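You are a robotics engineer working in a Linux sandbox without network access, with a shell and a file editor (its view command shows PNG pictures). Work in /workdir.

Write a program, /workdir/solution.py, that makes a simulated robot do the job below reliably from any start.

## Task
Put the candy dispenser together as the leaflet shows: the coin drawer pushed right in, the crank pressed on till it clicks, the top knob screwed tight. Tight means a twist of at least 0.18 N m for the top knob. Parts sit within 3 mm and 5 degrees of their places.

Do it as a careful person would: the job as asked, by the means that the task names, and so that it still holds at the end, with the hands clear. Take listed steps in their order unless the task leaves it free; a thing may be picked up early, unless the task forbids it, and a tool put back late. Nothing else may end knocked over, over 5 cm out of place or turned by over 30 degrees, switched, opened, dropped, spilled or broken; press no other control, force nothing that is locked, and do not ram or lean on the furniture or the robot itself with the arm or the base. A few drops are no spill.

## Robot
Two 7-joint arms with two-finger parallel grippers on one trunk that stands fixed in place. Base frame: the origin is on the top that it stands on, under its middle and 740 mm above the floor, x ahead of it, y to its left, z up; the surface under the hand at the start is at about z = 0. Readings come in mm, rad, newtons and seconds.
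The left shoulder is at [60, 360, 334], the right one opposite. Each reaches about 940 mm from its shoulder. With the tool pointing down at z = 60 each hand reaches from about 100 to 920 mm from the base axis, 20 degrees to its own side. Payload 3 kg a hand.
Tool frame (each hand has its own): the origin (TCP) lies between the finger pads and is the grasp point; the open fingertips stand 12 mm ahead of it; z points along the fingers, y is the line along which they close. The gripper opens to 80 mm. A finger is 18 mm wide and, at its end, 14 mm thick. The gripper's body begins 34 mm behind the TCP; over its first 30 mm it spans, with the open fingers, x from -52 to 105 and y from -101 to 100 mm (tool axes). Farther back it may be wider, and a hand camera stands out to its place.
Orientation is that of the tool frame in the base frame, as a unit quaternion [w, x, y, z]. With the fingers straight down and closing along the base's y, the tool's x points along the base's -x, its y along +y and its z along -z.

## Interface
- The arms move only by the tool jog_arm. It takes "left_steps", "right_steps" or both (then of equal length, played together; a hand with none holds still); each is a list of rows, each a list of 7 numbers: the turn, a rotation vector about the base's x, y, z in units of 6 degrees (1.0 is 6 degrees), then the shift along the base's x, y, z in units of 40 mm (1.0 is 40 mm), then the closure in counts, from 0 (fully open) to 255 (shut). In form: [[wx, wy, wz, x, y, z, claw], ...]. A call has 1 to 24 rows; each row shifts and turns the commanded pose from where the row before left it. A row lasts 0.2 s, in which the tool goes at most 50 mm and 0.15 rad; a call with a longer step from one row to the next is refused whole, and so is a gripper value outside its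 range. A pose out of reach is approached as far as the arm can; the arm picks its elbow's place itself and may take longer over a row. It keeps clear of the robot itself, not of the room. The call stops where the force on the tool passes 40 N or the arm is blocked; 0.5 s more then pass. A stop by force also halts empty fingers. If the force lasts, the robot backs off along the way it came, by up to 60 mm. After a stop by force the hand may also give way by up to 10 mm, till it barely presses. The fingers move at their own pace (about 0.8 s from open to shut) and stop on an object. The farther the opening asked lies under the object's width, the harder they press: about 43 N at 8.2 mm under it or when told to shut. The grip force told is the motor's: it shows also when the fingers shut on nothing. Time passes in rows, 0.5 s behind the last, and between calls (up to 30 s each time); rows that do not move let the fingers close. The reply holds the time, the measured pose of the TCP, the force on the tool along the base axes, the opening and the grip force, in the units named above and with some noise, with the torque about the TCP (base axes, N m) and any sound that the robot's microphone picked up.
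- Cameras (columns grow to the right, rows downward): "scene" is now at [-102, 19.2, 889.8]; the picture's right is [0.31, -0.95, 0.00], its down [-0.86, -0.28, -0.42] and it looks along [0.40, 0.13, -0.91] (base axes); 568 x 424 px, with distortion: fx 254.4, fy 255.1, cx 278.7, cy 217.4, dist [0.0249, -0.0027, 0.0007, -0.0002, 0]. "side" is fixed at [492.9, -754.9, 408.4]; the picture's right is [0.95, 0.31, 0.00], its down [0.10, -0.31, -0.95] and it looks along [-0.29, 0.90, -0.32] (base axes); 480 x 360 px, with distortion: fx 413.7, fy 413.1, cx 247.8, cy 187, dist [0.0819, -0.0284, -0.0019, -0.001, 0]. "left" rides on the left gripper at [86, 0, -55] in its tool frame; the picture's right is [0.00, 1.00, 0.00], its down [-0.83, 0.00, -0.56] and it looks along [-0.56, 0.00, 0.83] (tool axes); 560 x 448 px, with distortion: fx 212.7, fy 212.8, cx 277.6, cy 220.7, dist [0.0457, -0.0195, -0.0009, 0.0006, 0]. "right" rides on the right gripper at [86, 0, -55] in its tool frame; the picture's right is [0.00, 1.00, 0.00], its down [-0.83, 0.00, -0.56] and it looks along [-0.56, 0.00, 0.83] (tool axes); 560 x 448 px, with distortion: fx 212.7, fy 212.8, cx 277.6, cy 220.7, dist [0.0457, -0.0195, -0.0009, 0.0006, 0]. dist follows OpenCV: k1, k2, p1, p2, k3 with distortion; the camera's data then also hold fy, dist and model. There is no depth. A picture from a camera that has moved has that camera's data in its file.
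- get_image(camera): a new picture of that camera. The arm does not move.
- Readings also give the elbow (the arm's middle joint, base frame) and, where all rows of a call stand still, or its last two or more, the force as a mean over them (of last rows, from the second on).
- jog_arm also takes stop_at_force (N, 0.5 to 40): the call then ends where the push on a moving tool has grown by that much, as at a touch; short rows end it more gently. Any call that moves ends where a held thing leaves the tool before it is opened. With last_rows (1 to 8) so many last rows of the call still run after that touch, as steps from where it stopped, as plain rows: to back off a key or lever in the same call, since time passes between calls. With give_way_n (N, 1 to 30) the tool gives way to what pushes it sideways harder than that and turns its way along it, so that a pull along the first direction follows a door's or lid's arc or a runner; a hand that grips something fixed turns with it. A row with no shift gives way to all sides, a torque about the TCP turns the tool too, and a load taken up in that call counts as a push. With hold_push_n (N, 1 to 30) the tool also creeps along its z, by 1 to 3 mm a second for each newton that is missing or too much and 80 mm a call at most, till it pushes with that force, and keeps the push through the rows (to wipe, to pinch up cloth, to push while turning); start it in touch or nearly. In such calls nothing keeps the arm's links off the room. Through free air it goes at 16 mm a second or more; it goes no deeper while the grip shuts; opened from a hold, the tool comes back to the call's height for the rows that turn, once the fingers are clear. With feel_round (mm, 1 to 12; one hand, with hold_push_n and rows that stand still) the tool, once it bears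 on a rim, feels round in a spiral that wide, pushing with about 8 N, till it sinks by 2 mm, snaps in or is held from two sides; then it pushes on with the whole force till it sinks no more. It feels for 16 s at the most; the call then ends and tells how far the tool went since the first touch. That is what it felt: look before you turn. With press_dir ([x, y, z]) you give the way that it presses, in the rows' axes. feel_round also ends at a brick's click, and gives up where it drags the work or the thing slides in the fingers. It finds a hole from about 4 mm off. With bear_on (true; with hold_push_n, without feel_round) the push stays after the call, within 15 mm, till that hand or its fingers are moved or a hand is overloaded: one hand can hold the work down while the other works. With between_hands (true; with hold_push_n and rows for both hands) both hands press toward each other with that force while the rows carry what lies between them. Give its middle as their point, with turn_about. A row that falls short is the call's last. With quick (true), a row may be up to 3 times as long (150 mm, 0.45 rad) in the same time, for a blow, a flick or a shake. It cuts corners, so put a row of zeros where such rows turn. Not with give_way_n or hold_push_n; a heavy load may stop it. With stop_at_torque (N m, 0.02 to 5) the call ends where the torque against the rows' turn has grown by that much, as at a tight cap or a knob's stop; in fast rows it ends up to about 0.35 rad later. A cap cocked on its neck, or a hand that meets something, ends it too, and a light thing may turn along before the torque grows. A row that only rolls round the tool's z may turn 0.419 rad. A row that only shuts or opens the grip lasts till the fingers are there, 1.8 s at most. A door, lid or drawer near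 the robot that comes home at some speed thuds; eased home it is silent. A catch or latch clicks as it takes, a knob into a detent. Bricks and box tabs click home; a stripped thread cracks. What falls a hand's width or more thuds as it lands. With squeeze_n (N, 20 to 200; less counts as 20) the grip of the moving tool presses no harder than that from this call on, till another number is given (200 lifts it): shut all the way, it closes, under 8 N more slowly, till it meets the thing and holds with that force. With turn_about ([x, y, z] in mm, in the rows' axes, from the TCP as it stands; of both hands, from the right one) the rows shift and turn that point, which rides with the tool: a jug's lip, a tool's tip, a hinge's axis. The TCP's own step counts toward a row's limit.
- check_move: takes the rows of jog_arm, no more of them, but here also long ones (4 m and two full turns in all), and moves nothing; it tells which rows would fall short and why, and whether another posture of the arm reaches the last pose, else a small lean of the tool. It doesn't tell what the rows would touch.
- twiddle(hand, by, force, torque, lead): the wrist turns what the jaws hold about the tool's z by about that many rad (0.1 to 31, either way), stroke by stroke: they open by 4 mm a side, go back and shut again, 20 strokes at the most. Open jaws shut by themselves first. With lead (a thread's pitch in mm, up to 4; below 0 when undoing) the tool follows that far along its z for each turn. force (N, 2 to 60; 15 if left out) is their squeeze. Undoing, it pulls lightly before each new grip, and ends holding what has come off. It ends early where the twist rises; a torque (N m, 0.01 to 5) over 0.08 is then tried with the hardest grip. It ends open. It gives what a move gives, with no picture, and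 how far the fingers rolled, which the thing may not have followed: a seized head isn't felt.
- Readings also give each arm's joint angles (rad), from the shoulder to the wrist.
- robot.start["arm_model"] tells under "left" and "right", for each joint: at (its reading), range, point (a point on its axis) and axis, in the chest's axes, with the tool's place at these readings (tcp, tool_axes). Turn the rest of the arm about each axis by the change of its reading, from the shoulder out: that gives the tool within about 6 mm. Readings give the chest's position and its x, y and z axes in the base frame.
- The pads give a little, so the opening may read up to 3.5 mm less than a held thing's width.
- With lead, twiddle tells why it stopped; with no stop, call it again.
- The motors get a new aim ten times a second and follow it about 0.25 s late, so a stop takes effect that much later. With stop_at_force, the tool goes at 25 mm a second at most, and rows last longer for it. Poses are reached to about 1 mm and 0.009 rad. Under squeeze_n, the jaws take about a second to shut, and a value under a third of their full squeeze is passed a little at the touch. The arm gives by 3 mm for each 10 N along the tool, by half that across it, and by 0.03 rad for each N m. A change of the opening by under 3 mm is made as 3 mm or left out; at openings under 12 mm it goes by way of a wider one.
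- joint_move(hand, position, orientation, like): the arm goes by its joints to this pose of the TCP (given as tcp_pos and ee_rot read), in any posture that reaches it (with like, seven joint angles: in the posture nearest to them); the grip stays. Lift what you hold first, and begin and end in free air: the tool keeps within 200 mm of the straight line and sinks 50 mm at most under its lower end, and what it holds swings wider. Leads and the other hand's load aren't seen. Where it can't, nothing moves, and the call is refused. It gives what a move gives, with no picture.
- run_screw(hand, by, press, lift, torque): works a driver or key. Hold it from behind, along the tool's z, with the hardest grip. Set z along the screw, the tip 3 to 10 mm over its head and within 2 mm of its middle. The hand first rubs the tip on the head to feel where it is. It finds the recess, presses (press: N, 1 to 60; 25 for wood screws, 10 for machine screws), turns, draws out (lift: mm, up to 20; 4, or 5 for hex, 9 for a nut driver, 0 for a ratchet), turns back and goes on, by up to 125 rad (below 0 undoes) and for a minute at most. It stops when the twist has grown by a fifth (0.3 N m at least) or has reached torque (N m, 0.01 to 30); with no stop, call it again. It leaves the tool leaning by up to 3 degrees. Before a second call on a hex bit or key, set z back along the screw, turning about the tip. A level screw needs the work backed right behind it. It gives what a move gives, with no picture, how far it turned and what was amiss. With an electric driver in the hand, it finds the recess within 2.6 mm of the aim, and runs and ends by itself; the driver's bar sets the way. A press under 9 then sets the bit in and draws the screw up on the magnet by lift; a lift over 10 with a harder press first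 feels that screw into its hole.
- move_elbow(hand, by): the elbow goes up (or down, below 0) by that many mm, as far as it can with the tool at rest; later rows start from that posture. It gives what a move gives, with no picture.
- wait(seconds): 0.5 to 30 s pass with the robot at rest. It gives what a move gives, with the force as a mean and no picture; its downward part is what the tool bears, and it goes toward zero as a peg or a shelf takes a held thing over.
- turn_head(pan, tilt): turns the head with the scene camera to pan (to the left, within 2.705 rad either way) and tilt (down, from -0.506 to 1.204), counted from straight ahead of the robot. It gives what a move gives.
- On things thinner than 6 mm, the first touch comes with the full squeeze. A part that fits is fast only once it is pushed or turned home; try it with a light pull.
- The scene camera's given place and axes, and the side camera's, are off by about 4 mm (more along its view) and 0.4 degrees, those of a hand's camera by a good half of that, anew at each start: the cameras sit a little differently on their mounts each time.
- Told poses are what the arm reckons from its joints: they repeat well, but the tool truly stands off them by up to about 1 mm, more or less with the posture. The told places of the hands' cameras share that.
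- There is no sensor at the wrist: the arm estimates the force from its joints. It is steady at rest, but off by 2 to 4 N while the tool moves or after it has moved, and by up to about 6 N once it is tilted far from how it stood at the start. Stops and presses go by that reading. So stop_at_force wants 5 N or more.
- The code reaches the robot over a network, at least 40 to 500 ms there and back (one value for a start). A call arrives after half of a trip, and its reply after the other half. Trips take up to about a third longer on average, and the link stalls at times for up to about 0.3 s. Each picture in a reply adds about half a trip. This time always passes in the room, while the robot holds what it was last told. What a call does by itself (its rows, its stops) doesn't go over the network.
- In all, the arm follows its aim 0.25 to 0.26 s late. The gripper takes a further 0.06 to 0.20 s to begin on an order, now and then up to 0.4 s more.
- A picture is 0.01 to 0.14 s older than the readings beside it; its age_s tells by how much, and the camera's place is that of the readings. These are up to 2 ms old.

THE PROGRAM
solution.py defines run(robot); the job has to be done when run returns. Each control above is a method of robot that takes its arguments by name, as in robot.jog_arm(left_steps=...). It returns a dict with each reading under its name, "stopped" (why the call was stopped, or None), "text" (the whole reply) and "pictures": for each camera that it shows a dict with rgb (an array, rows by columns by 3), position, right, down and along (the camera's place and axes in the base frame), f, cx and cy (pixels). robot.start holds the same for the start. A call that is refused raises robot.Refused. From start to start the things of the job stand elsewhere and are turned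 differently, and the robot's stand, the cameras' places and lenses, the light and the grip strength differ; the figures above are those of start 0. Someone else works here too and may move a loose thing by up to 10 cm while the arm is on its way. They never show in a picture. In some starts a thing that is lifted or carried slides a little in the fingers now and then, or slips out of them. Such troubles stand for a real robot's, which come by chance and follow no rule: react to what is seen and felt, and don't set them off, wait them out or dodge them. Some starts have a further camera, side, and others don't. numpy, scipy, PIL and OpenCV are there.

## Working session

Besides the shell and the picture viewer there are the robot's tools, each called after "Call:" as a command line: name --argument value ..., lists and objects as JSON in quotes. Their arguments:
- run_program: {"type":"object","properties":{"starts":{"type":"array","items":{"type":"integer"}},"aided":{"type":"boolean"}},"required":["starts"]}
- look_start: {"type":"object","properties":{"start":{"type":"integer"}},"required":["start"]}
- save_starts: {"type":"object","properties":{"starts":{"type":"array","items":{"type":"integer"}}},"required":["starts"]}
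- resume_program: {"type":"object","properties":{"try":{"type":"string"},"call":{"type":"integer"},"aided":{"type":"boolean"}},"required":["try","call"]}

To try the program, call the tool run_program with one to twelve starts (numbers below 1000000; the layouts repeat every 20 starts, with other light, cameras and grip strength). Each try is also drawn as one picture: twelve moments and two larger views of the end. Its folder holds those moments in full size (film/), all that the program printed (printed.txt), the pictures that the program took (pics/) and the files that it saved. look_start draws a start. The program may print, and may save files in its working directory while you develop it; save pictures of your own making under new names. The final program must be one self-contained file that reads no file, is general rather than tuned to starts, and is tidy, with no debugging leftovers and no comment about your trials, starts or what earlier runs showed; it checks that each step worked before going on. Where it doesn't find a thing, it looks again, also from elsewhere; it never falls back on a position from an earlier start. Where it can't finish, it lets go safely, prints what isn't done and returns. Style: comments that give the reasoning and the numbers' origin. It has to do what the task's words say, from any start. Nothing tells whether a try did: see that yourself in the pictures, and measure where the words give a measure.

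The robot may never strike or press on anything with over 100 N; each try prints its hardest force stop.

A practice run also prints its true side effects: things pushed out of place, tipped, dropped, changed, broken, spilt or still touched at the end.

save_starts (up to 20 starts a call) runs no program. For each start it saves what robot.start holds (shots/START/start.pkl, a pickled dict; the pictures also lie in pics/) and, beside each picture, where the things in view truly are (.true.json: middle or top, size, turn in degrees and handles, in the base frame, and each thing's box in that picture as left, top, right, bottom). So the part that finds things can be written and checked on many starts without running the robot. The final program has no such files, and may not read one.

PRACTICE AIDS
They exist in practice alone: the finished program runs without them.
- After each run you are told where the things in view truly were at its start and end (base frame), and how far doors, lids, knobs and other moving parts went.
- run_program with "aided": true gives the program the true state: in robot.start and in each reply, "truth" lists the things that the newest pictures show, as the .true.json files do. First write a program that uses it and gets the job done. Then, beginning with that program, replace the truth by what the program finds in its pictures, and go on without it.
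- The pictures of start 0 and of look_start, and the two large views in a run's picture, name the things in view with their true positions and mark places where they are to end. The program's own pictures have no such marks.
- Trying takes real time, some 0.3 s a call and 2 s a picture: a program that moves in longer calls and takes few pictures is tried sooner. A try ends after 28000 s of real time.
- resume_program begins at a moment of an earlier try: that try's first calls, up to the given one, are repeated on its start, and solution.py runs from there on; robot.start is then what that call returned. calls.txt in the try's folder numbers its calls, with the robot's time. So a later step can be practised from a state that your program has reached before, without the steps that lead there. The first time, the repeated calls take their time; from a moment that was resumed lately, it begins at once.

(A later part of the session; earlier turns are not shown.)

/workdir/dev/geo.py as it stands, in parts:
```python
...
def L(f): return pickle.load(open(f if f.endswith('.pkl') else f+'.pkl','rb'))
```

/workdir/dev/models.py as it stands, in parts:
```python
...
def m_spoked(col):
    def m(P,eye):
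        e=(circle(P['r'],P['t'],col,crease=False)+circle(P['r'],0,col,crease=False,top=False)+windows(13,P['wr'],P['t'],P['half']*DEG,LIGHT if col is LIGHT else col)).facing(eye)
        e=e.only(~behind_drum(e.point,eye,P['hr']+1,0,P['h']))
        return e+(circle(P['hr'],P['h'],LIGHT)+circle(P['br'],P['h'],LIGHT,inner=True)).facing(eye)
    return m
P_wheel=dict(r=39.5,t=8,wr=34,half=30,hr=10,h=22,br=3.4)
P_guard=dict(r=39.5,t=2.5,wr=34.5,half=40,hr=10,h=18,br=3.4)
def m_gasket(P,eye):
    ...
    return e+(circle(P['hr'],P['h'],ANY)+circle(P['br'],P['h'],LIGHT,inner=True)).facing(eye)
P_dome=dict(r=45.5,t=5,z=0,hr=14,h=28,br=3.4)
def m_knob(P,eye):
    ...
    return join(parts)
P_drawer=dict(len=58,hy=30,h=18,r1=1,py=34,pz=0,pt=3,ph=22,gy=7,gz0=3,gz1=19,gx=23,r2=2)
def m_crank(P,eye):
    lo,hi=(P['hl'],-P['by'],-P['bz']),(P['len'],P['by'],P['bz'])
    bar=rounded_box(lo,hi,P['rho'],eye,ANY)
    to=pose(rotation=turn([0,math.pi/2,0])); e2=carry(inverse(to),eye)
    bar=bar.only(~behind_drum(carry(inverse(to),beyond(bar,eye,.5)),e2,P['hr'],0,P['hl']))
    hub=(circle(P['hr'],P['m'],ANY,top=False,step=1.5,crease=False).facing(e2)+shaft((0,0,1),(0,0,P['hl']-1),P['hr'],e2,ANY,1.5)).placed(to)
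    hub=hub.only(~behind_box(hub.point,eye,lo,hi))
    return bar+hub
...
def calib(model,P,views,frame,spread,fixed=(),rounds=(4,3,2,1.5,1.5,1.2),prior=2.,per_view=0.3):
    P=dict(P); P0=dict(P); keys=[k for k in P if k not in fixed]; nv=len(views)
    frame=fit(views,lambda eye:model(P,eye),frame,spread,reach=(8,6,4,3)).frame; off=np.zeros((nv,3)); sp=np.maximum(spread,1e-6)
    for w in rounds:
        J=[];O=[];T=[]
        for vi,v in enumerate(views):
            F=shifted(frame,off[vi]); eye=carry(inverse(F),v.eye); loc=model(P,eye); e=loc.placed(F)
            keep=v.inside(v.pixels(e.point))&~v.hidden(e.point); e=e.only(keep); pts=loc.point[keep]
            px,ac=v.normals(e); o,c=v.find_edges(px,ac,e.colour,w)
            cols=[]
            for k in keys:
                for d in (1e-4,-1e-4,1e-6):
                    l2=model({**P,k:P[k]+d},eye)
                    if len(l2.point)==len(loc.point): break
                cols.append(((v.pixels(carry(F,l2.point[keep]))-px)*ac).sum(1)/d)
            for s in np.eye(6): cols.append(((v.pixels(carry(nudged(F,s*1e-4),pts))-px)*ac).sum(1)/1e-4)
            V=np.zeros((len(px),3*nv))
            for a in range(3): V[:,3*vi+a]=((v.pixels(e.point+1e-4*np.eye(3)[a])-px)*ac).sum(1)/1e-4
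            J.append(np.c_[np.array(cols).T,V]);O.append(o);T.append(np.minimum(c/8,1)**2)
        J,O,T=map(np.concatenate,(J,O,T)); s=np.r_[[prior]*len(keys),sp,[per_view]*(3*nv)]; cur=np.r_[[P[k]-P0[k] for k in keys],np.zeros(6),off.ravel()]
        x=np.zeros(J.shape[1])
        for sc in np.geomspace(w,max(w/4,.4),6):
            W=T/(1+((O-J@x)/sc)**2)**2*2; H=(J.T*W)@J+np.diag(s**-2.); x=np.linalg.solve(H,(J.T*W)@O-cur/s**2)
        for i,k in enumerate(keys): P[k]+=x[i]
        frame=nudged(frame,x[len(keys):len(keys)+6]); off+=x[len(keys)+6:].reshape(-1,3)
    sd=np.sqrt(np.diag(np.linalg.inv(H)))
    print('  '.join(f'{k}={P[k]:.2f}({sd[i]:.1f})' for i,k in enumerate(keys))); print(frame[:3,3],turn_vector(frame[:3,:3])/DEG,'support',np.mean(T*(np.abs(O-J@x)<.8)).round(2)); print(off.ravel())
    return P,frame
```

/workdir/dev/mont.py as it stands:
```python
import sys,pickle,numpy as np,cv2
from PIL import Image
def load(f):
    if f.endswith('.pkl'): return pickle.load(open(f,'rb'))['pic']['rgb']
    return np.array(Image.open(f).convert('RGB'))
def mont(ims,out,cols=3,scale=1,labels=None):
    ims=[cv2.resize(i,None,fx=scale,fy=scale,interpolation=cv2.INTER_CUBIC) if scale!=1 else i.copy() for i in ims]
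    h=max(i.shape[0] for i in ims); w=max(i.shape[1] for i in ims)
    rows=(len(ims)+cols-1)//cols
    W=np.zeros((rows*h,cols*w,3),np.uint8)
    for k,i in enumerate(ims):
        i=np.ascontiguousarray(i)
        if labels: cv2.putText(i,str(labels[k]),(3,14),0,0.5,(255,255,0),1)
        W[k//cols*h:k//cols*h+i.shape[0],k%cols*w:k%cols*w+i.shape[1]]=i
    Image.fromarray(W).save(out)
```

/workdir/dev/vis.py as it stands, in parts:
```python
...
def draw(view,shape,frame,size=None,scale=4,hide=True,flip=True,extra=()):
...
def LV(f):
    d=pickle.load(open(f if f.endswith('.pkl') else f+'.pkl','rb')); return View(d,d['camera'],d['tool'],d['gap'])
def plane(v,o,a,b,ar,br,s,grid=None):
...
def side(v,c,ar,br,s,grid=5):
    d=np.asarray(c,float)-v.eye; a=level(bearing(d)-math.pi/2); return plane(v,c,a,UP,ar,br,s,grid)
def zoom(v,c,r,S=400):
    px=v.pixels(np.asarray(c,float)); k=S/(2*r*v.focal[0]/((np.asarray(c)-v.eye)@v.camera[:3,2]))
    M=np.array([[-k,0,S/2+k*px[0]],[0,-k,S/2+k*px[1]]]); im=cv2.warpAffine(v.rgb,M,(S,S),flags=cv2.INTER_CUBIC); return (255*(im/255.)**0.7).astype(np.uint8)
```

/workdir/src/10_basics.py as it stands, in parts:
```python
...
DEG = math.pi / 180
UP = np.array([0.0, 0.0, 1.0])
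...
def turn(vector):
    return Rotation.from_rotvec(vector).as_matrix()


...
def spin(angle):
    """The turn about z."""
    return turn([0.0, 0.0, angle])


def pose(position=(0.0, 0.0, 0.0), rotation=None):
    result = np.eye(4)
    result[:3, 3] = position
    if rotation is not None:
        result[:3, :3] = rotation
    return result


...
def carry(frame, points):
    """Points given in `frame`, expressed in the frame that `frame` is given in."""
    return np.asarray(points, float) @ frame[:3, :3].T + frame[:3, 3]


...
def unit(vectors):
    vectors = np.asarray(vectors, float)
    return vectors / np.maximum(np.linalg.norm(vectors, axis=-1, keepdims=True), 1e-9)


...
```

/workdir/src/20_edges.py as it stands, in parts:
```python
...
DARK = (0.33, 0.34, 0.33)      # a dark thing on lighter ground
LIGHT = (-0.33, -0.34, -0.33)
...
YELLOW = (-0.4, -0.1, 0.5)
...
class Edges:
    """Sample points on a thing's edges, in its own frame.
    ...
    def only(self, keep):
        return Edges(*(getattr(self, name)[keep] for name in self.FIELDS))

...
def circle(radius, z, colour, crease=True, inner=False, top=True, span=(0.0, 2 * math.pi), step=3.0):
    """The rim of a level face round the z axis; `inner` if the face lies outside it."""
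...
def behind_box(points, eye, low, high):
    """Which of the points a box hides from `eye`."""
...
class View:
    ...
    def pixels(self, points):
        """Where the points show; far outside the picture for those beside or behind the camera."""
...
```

View /tmp/a.png

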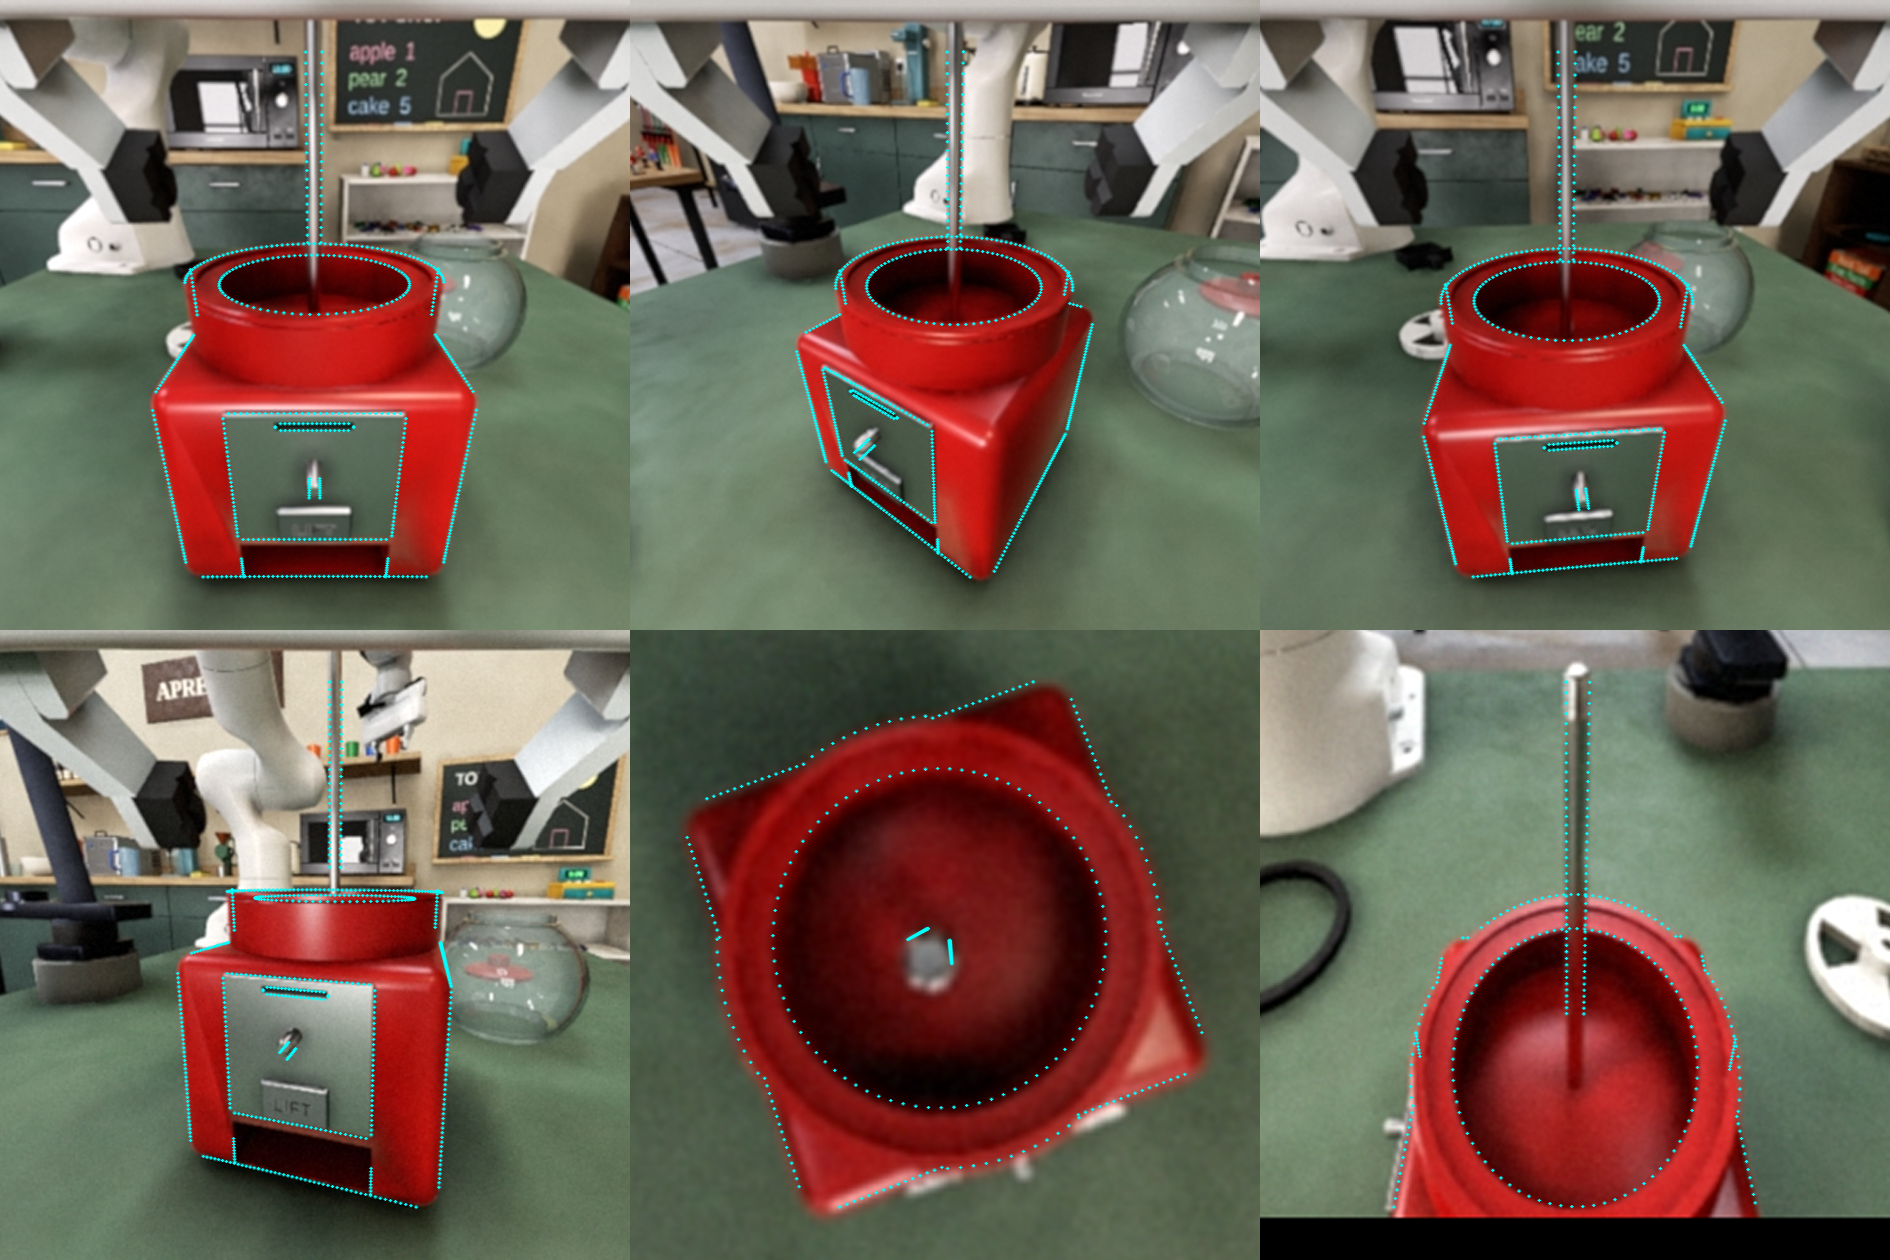

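```bash
cd /workdir && cat > /tmp/t.py <<'E'
exec(open('/workdir/dev/vis.py').read()); exec(open('/workdir/dev/models.py').read())
d='runs/016_start24/'
F=pose([338.86,-146.97,0],spin(-90.92*DEG))
ims=[plane(LV(d+n),F[:3,3],F[:3,0],UP,(45,85),(50,90),0.09,2) for n in('base_1','base_6','rod_0')]
ims+=[plane(LV(d+n),carry(F,[0,0,70]),F[:3,1],-F[:3,0],(-20,20),(-85,-45),0.09,2) for n in('base_0',)]
ims+=[plane(LV(d+n),carry(F,[56,0,0]),F[:3,1],UP,(-40,40),(-10,70),0.18,2.5) for n in('base_0','base_6','base_1')]
ims+=[side(LV(d+'rod_0'),F[:3,3],(-15,15),(245,275),0.07,2)]
mont(ims,'/tmp/a.png',4)
ims=[]
def go(m,P,d,n,c,yaw,sp,**k):
    V=[LV(f) for f in sorted(glob.glob(d+n+'_*.pkl'))]; print(n)
    P,F=calib(m,P,V,pose(c,spin(yaw*DEG)) if np.isscalar(yaw) else pose(c,yaw),sp,**k)
    ims.extend(draw(v,lambda e:m(P,e),F,315) for v in V[:3])
R=[3,3,0,0,0,0]; Rz=[3,3,0,0,0,.3]
go(m_spoked(LIGHT),P_wheel,d,'wheel',[238,32,0],132+60,Rz)
go(m_drawer,P_drawer,d,'drawer',carry(pose([177,244,0],spin(-53*DEG)),[17.5,0,0]),37-90,Rz)
d='runs/014_start18/'
go(m_drawer,P_drawer,d,'drawer',carry(pose([190,444,0],spin(-249*DEG)),[17.5,0,0]),-159-90,Rz,fixed=('h','ph','gz0','gz1','pz')); ims+=[ims[-1]*0]*0
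go(m_spoked(YELLOW),P_guard,d,'guard',[358,-271,0],-139+60,Rz)
go(m_gasket,P_gasket,d,'gasket',[190,91,0],0,R)
go(m_ring,P_ring,d,'ring',[237,-116,0],0,R)
go(m_dome,P_dome,d,'dome',[342,528,0],0,R)
go(m_knob,P_knob,d,'knob',[103,-187,0],0,R)
Rc=spin((-104-90)*DEG)@turn([0,11*DEG,0])
go(m_crank,P_crank,d,'crank',np.array([391,-425,9])-14*Rc[:,0],Rc,[3,3,2,0,.05,.1],fixed=('m',))
mont(ims,'/tmp/b.png',6)
E
python3 /tmp/t.py
```

```text
wheel
r=39.62(0.1)  t=8.70(0.3)  wr=34.90(0.1)  half=30.26(1.2)  hr=10.98(0.1)  h=21.21(0.2)  br=3.10(0.1)
[237.88  32.41   0.  ] [   0.      0.   -150.41] support 0.56
[-0.47  0.26  0.2   0.35 -0.35  0.01 -0.1  -0.11  0.04  0.23  0.19 -0.29]
drawer
len=56.64(0.9)  hy=29.01(0.4)  h=17.57(0.7)  r1=1.85(1.6)  py=34.34(0.3)  pz=-0.52(1.0)  pt=3.52(1.0)  ph=24.13(1.0)  gy=7.45(0.5)  gz0=0.35(0.6)  gz1=17.50(0.7)  gx=24.00(0.9)  r2=1.76(1.7)
[187.15 231.2   -0.  ] [  0.    -0.   -53.73] support 0.61
[ 0.    0.08 -0.09 -0.   -0.08  0.01]
drawer
len=56.30(0.6)  hy=28.97(0.2)  r1=5.21(1.2)  py=34.99(0.7)  pt=3.63(0.8)  gy=7.90(0.3)  gx=23.29(0.6)  r2=2.32(1.5)
[183.26 459.32   0.  ] [ -0.    -0.   111.13] support 0.66
[ 0.   -0.   -0.01]
guard
r=39.44(0.1)  t=2.07(0.3)  wr=34.73(0.1)  half=40.01(1.8)  hr=10.80(0.1)  h=17.46(0.3)  br=3.25(0.1)
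[ 357.94 -271.73    0.  ] [   0.     -0.   -120.07] support 0.7
[-0.21 -0.21  0.13  0.31  0.04  0.45 -0.1   0.17 -0.25]
gasket
r=48.10(0.1)  i=40.84(0.1)  h=8.71(0.4)  z=-0.44(0.4)
[190.36  90.31   0.  ] [ 0. -0. -0.] support 0.92
[ 0.01 -0.37  0.42 -0.04  0.28 -0.14  0.03  0.09 -0.31]
ring
r=40.74(0.1)  i=34.53(0.1)  h=10.63(0.3)  hi=10.96(0.3)
[ 237.3  -116.61    0.  ] [ 0. -0. -0.] support 0.98
[-0.06  0.11  0.02  0.08  0.05  0.48 -0.02 -0.16 -0.46]
dome
r=45.69(0.1)  t=5.30(0.3)  z=5.55(0.4)  hr=13.49(0.1)  h=27.62(0.3)  br=3.35(0.1)
[342.13 528.6    0.  ] [ 0.  0. -0.] support 0.89
[-0.36  0.18  0.34  0.25 -0.1   0.    0.11 -0.08 -0.23]
knob
r=13.08(0.1)  h=21.12(0.5)  z=10.37(0.5)
[ 102.56 -187.77    0.  ] [-0.  0. -0.] support 0.66
[-0.13 -0.04  0.02  0.13  0.04 -0.03]
crankTraceback (most recent call last):
  File "/tmp/t.py", line 25, in <module>
    go(m_crank,P_crank,d,'crank',np.array([391,-425,9])-14*Rc[:,0],Rc,[3,3,2,0,.05,.1],fixed=('m',))
    ~~^^^^^^^^^^^^^^^^^^^^^^^^^^^^^^^^^^^^^^^^^^^^^^^^^^^^^^^^^^^^^^^^^^^^^^^^^^^^^^^^^^^^^^^^^^^^^^
  File "/tmp/t.py", line 12, in go
    P,F=calib(m,P,V,pose(c,spin(yaw*DEG)) if np.isscalar(yaw) else pose(c,yaw),sp,**k)
        ~~~~~^^^^^^^^^^^^^^^^^^^^^^^^^^^^^^^^^^^^^^^^^^^^^^^^^^^^^^^^^^^^^^^^^^^^^^^^^
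  File "<string>", line 87, in calib
IndexError: boolean index did not match indexed array along axis 0; size of axis is 81 but size of corresponding boolean axis is 83
```

View /tmp/a.png

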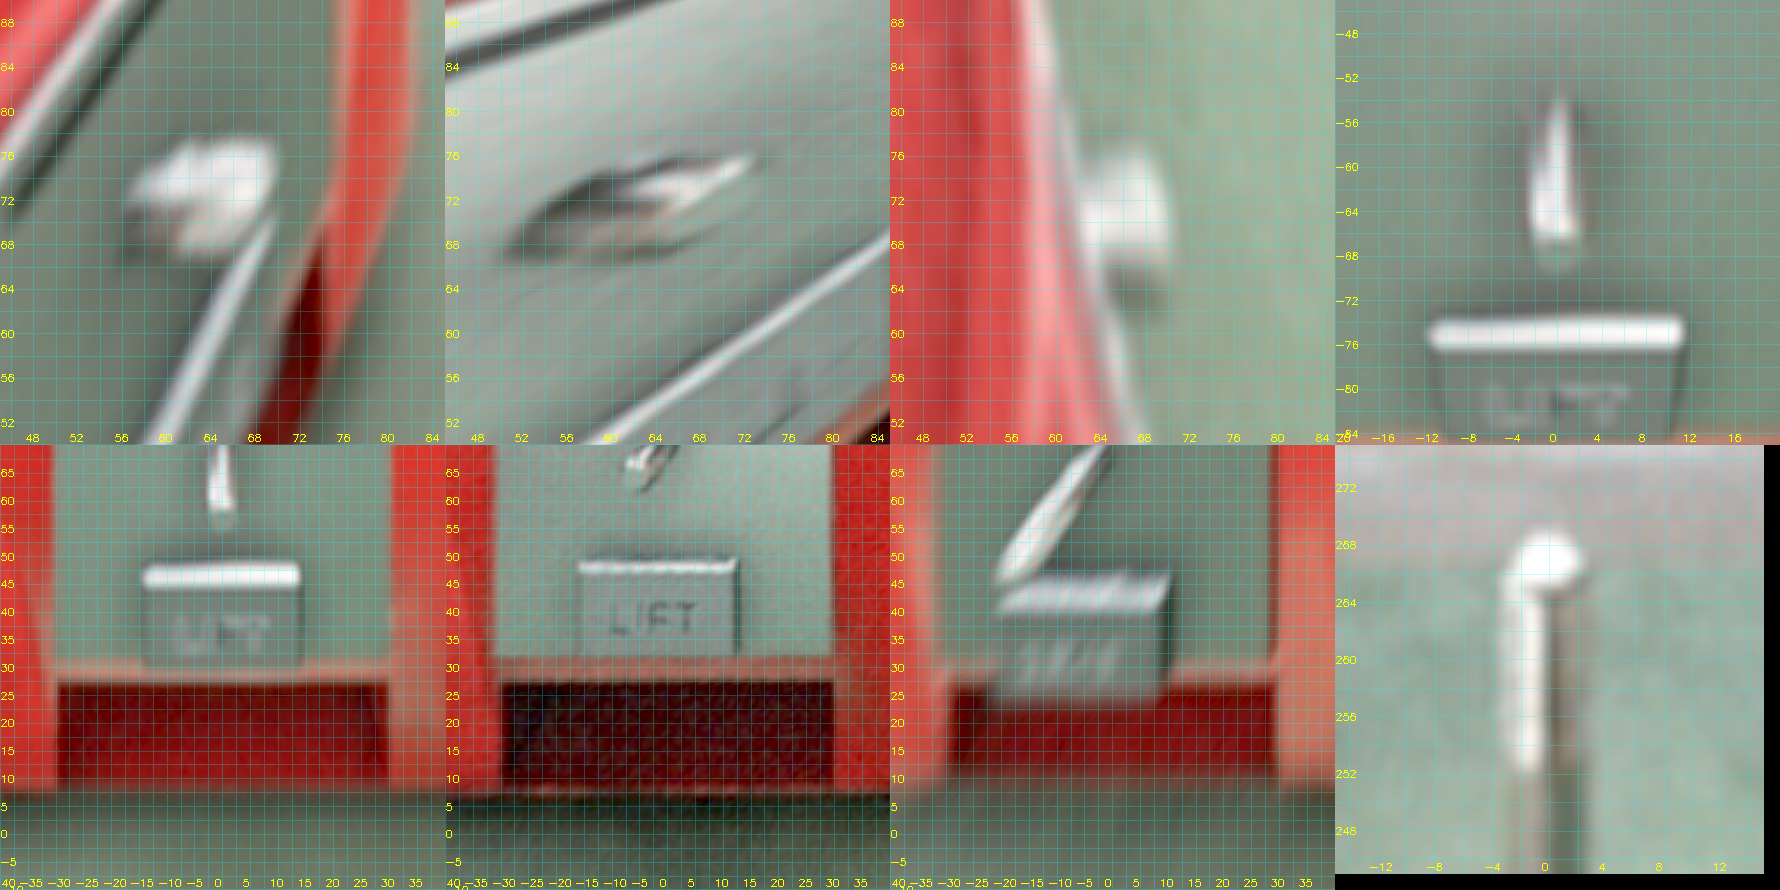

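View /tmp/b.png

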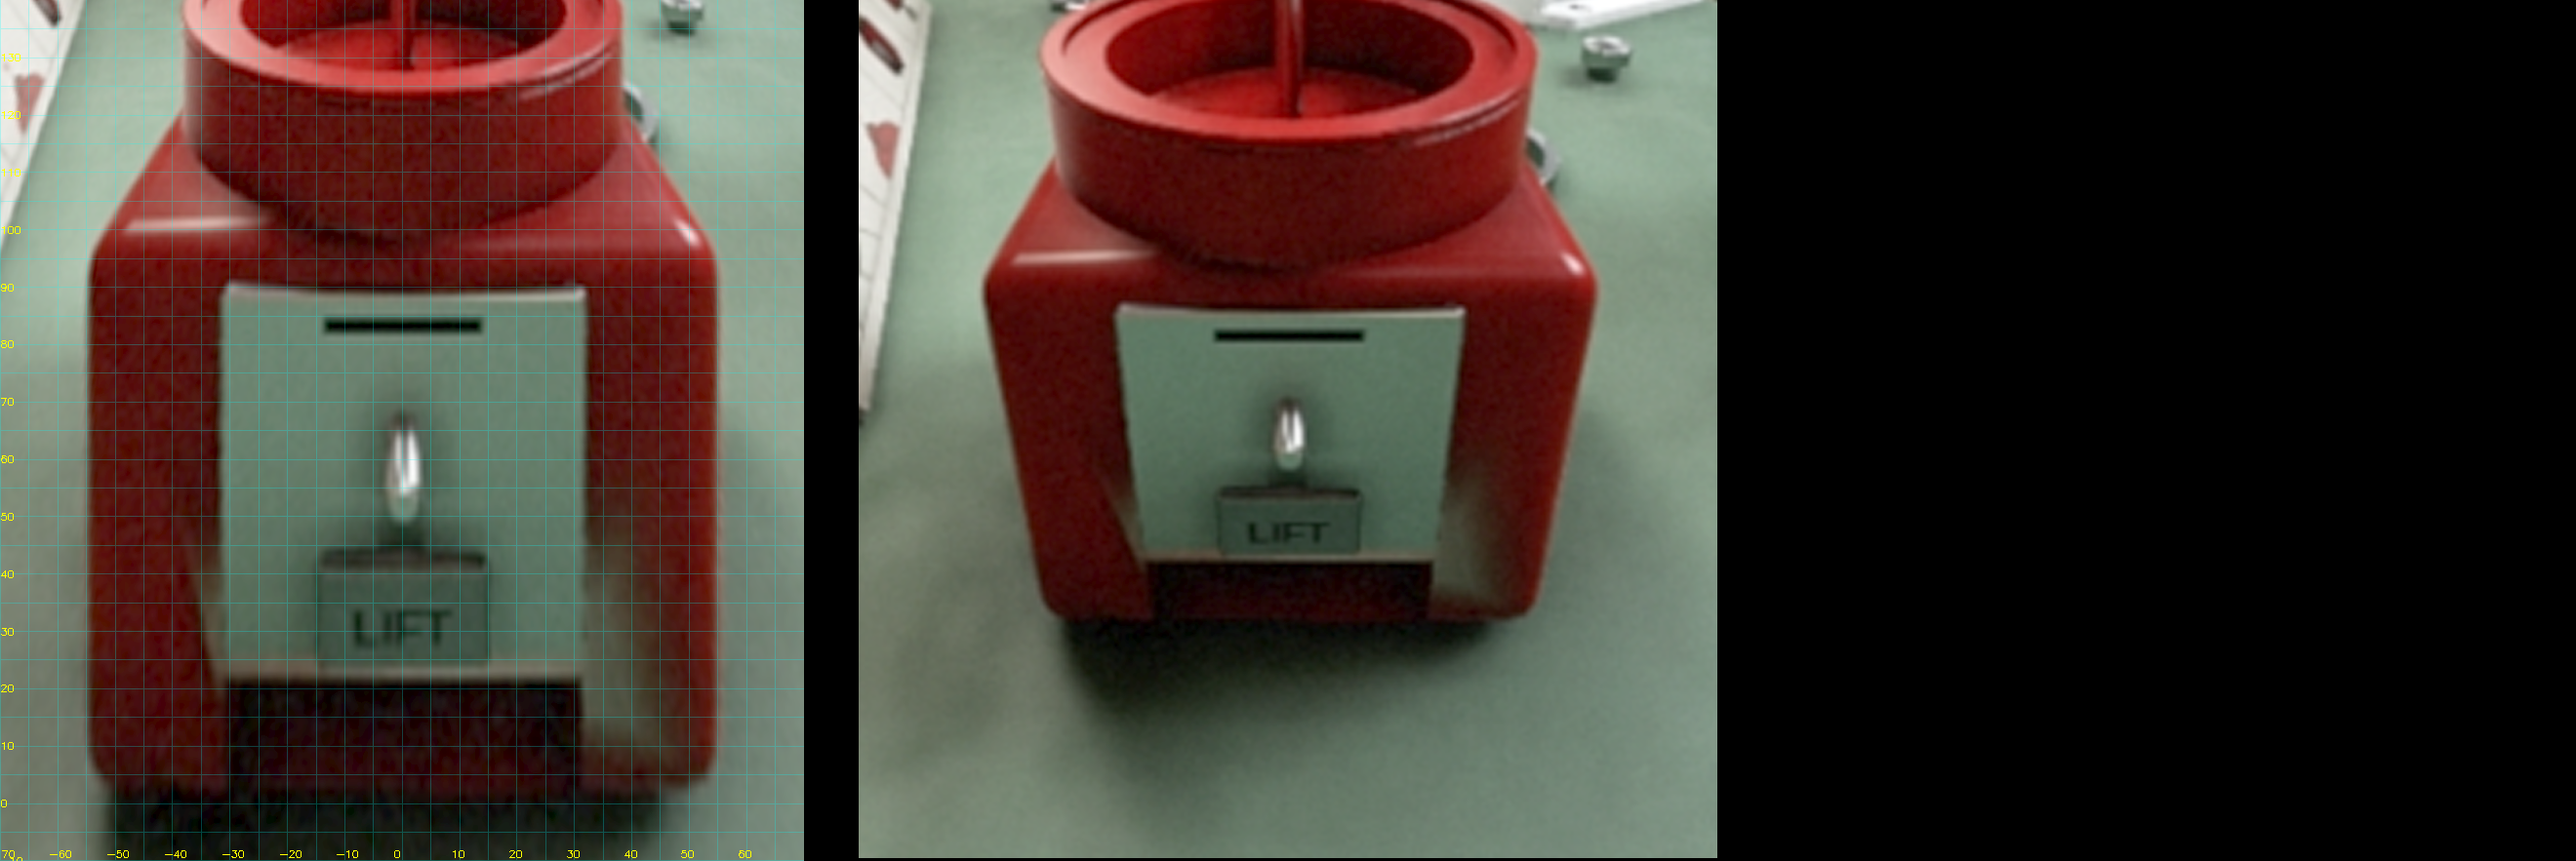

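```bash
cd /workdir && python3 - <<'E'
s=open('dev/models.py').read()
s=s.replace("""                cols.append(((v.pixels(carry(F,l2.point[keep]))-px)*ac).sum(1)/d)""","""                cols.append(((v.pixels(carry(F,l2.point[keep]))-px)*ac).sum(1)/d if len(l2.point)==len(loc.point) else 0*o)""")
s=s.replace("lo,hi=(P['hl'],-P['by']","lo,hi=(P['hl']-.001,-P['by']").replace("behind_box(hub.point,eye,lo,hi)","behind_box(hub.point,eye,np.array(lo)+.5,np.array(hi)-.5)")
s=s.replace("P_wheel=dict(r=39.5,t=8,wr=34,half=30,hr=10,","P_wheel=dict(r=39.5,t=9,wr=35,half=30,hr=11,").replace("half=40,hr=10","half=40,hr=11")
s=s.replace("P_drawer=dict(len=58,hy=30,h=18,r1=1,py=34,pz=0,pt=3,ph=22,gy=7,gz0=3,gz1=19,gx=23,r2=2)","P_drawer=dict(len=56,hy=29,h=18,r1=1,py=34,pz=0,pt=3,ph=22,gy=7.5,gz0=0,gz1=18,gx=24,r2=2)")
s=s.replace("P_dome=dict(r=45.5,t=5,z=0","P_dome=dict(r=45.5,t=5.5,z=2")
open('dev/models.py','w').write(s)
s=open('/tmp/t.py').read()
s=s.replace("132+60","132").replace("-139+60","-139")
open('/tmp/t.py','w').write(s)
E
python3 /tmp/t.py | grep -v '^\[.*\]$'
```

```text
wheel
r=39.53(0.1)  t=8.98(0.2)  wr=34.81(0.1)  half=27.46(0.1)  hr=10.98(0.1)  h=21.36(0.2)  br=3.09(0.1)
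[237.89  32.45   0.  ] [  0.    -0.   131.67] support 0.95
drawer
len=53.86(0.5)  hy=28.87(0.4)  h=17.43(0.7)  r1=1.39(1.5)  py=33.79(0.2)  pz=-0.59(0.4)  pt=2.89(0.4)  ph=21.19(0.4)  gy=7.51(0.5)  gz0=-0.04(0.6)  gz1=17.57(0.7)  gx=26.59(0.6)  r2=1.87(1.6)
[185.63 233.37  -0.  ] [  0.    -0.   -53.46] support 0.75
drawer
len=55.83(0.4)  hy=29.06(0.2)  r1=5.92(1.1)  py=33.98(0.2)  pt=3.13(0.2)  gy=7.64(0.3)  gx=26.34(0.4)  r2=1.68(1.4)
[184.21 456.46  -0.  ] [ -0.    -0.   111.12] support 0.92
guard
r=39.45(0.1)  t=2.05(0.3)  wr=34.72(0.1)  half=41.51(0.1)  hr=10.78(0.1)  h=17.48(0.3)  br=3.26(0.1)
[ 357.94 -271.74    0.  ] [   0.     -0.   -139.23] support 0.96
gasket
r=48.10(0.1)  i=40.84(0.1)  h=8.71(0.4)  z=-0.44(0.4)
[190.36  90.31   0.  ] [ 0. -0. -0.] support 0.92
ring
r=40.74(0.1)  i=34.53(0.1)  h=10.63(0.3)  hi=10.96(0.3)
[ 237.3  -116.61    0.  ] [ 0. -0. -0.] support 0.98
dome
r=45.68(0.1)  t=5.34(0.3)  z=5.67(0.4)  hr=13.48(0.1)  h=27.67(0.3)  br=3.35(0.1)
[342.13 528.58   0.  ] [ 0.  0. -0.] support 0.89
knob
r=13.08(0.1)  h=21.12(0.5)  z=10.37(0.5)
[ 102.56 -187.77    0.  ] [-0.  0. -0.] support 0.66
crank
hl=14.91(0.2)  len=25.44(0.3)  by=21.81(0.3)  bz=6.90(0.4)  rho=3.18(1.1)  hr=8.86(0.1)
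[ 404.42 -428.46   10.45] [-17.74   2.19 165.18] support 0.6
```

View /tmp/b.png

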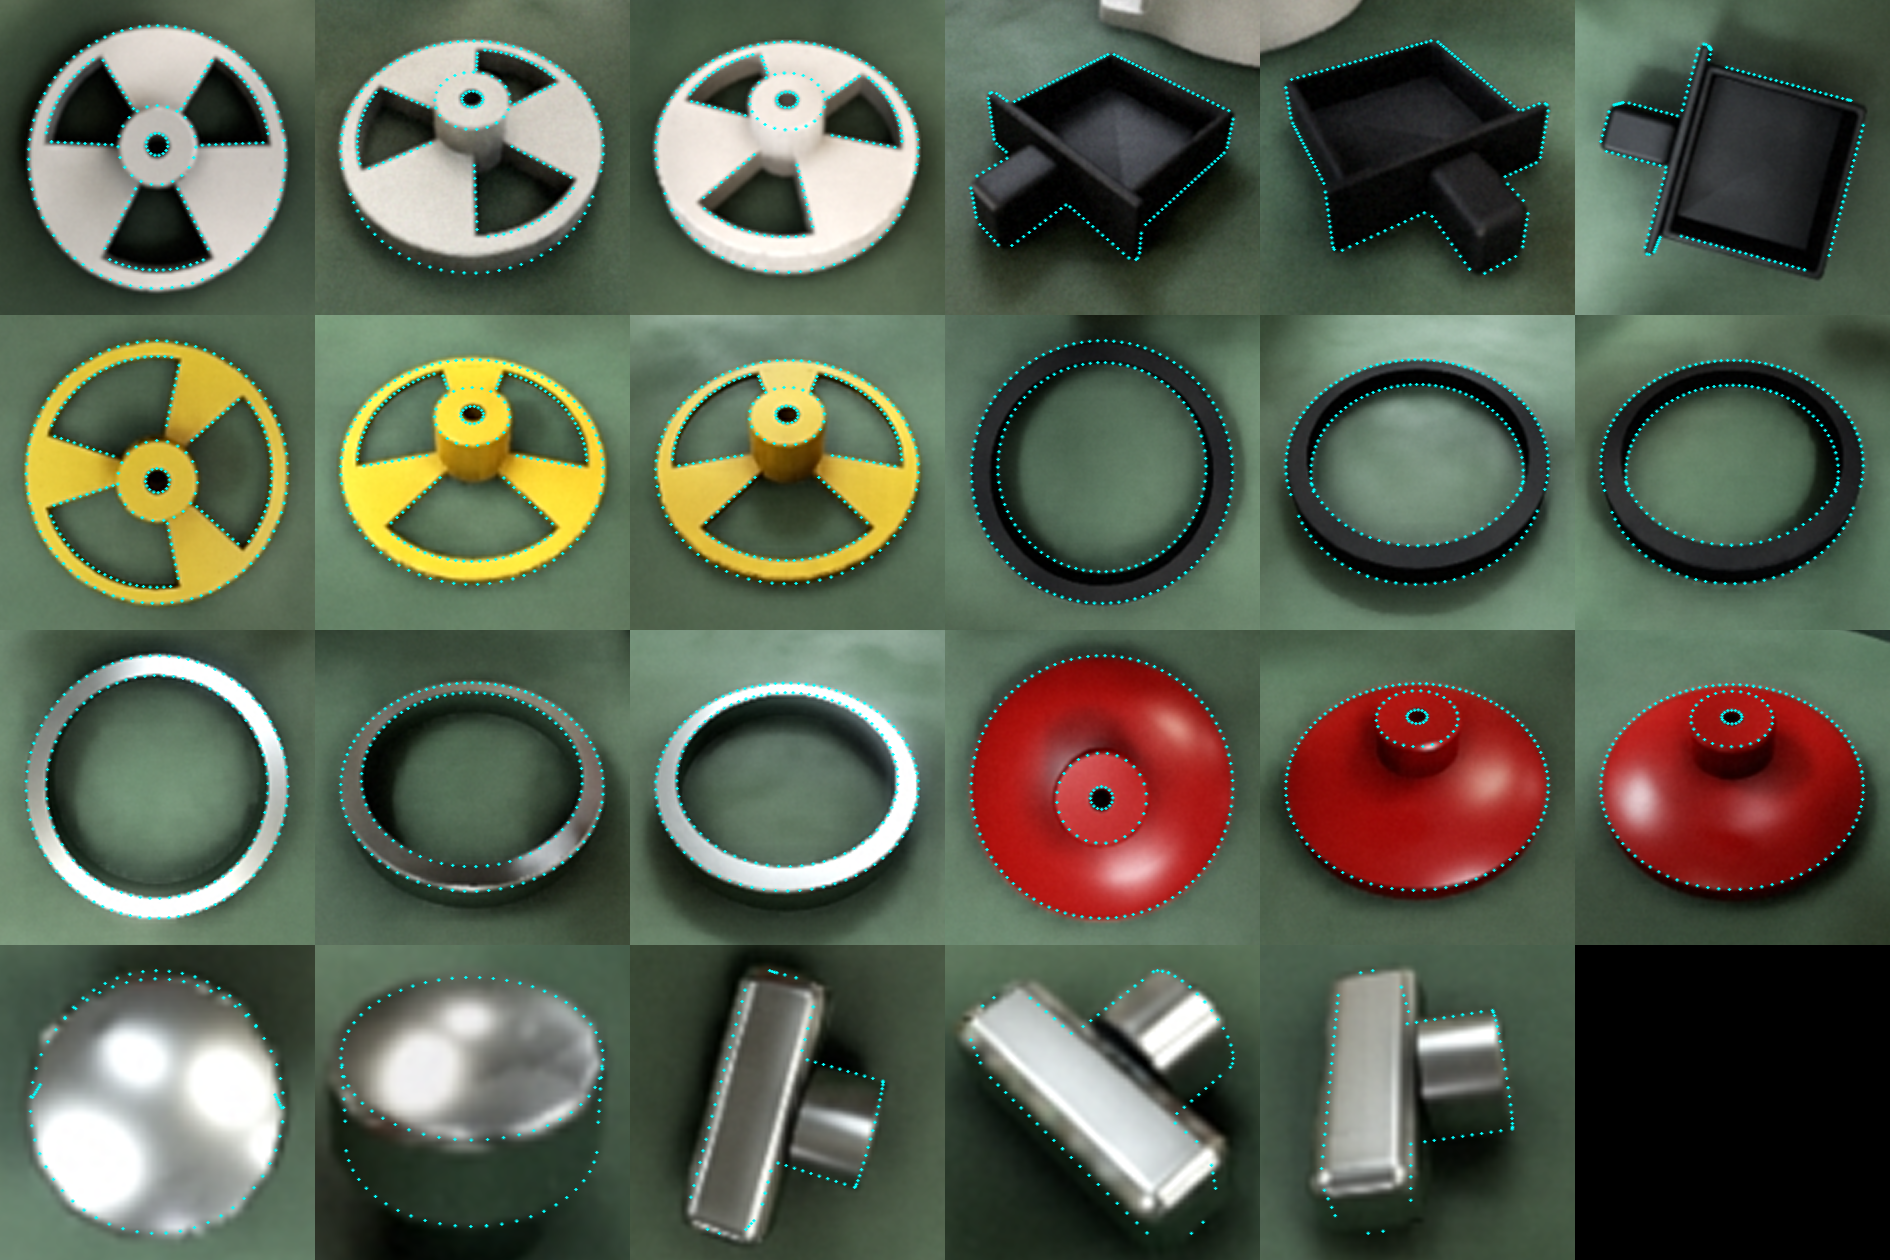

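```bash
cd /workdir && cat >> dev/models.py <<'E'
GLASS=(-0.1,0.3,-0.75)
def ball(centre,radius,eye,colour,n=90):
    way=eye-centre; d=np.linalg.norm(way); w=way/d; u=unit(np.cross(w,[0.3,0.1,1] if abs(w[2])<.9 else [1,0,0])); v=np.cross(w,u)
    a=np.arange(n)[:,None]*2*math.pi/n; rad=np.cos(a)*u+np.sin(a)*v; k=radius/d
    return Edges(centre+radius*(k*w+math.sqrt(1-k*k)*rad),np.cross(w,rad),rad,colour,(w,w),True)
def m_globe(P,eye):
    e=ball(np.array([0,0,P['cz']]),P['R'],eye,DARK); e=e.only((e.point[:,2]>12)&(e.point[:,2]<88))
    return e+circle(P['no'],P['nz'],LIGHT)+circle(P['ni'],P['nz'],LIGHT,inner=True)+circle(P['bo'],P['bz'],LIGHT)+circle(P['bi'],P['bz'],LIGHT,inner=True)
P_globe=dict(R=60.5,cz=47,no=33.5,ni=30.5,nz=105,bo=40,bi=36,bz=1)
E
cat > /tmp/t.py <<'E'
exec(open('/workdir/dev/vis.py').read()); exec(open('/workdir/dev/models.py').read())
d='runs/014_start18/'
V=[LV(f) for f in sorted(glob.glob(d+'globe_*.pkl'))]
P,F=calib(m_globe,P_globe,V,pose([370,320,0]),[3,3,0,0,0,0])
ims=[draw(v,lambda e:m_globe(P,e),F,470) for v in V]
def st(i): 
    g=i.astype(np.float32); return np.clip((g-cv2.GaussianBlur(g,(0,0),40))*4+128,0,255).astype(np.uint8)
ims+=[st(zoom(v,[370,320,50],72,470)) for v in V]
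mont(ims,'/tmp/a.png',4)
from geo import *
o=np.array([525,-196,133.])
s=pickle.load(open('shots/2/start.pkl','rb'))
import os
ims=[cv2.resize(L(f)['pic']['rgb'][::-1,::-1][110:400,60:500],None,fx=1.8,fy=1.8,interpolation=cv2.INTER_CUBIC) for f in ('runs/003_start2/leaf_0_140','runs/003_start2/leaf_1_-145','runs/003_start2/leaf_1_-50','runs/003_start2/leaf_2_-50')]
mont(ims,'/tmp/b.png',2)
E
python3 /tmp/t.py
```

```text
R=61.08(0.1)  cz=46.91(0.3)  no=32.85(0.1)  ni=30.43(0.1)  nz=104.57(0.3)  bo=43.91(0.1)  bi=37.02(0.1)  bz=8.87(0.4)
[369.9  320.61   0.  ] [-0. -0. -0.] support 0.6
[-0.88  0.37  0.12  0.12  0.03  0.16  0.34 -0.03 -0.11  0.42 -0.37 -0.01]
```

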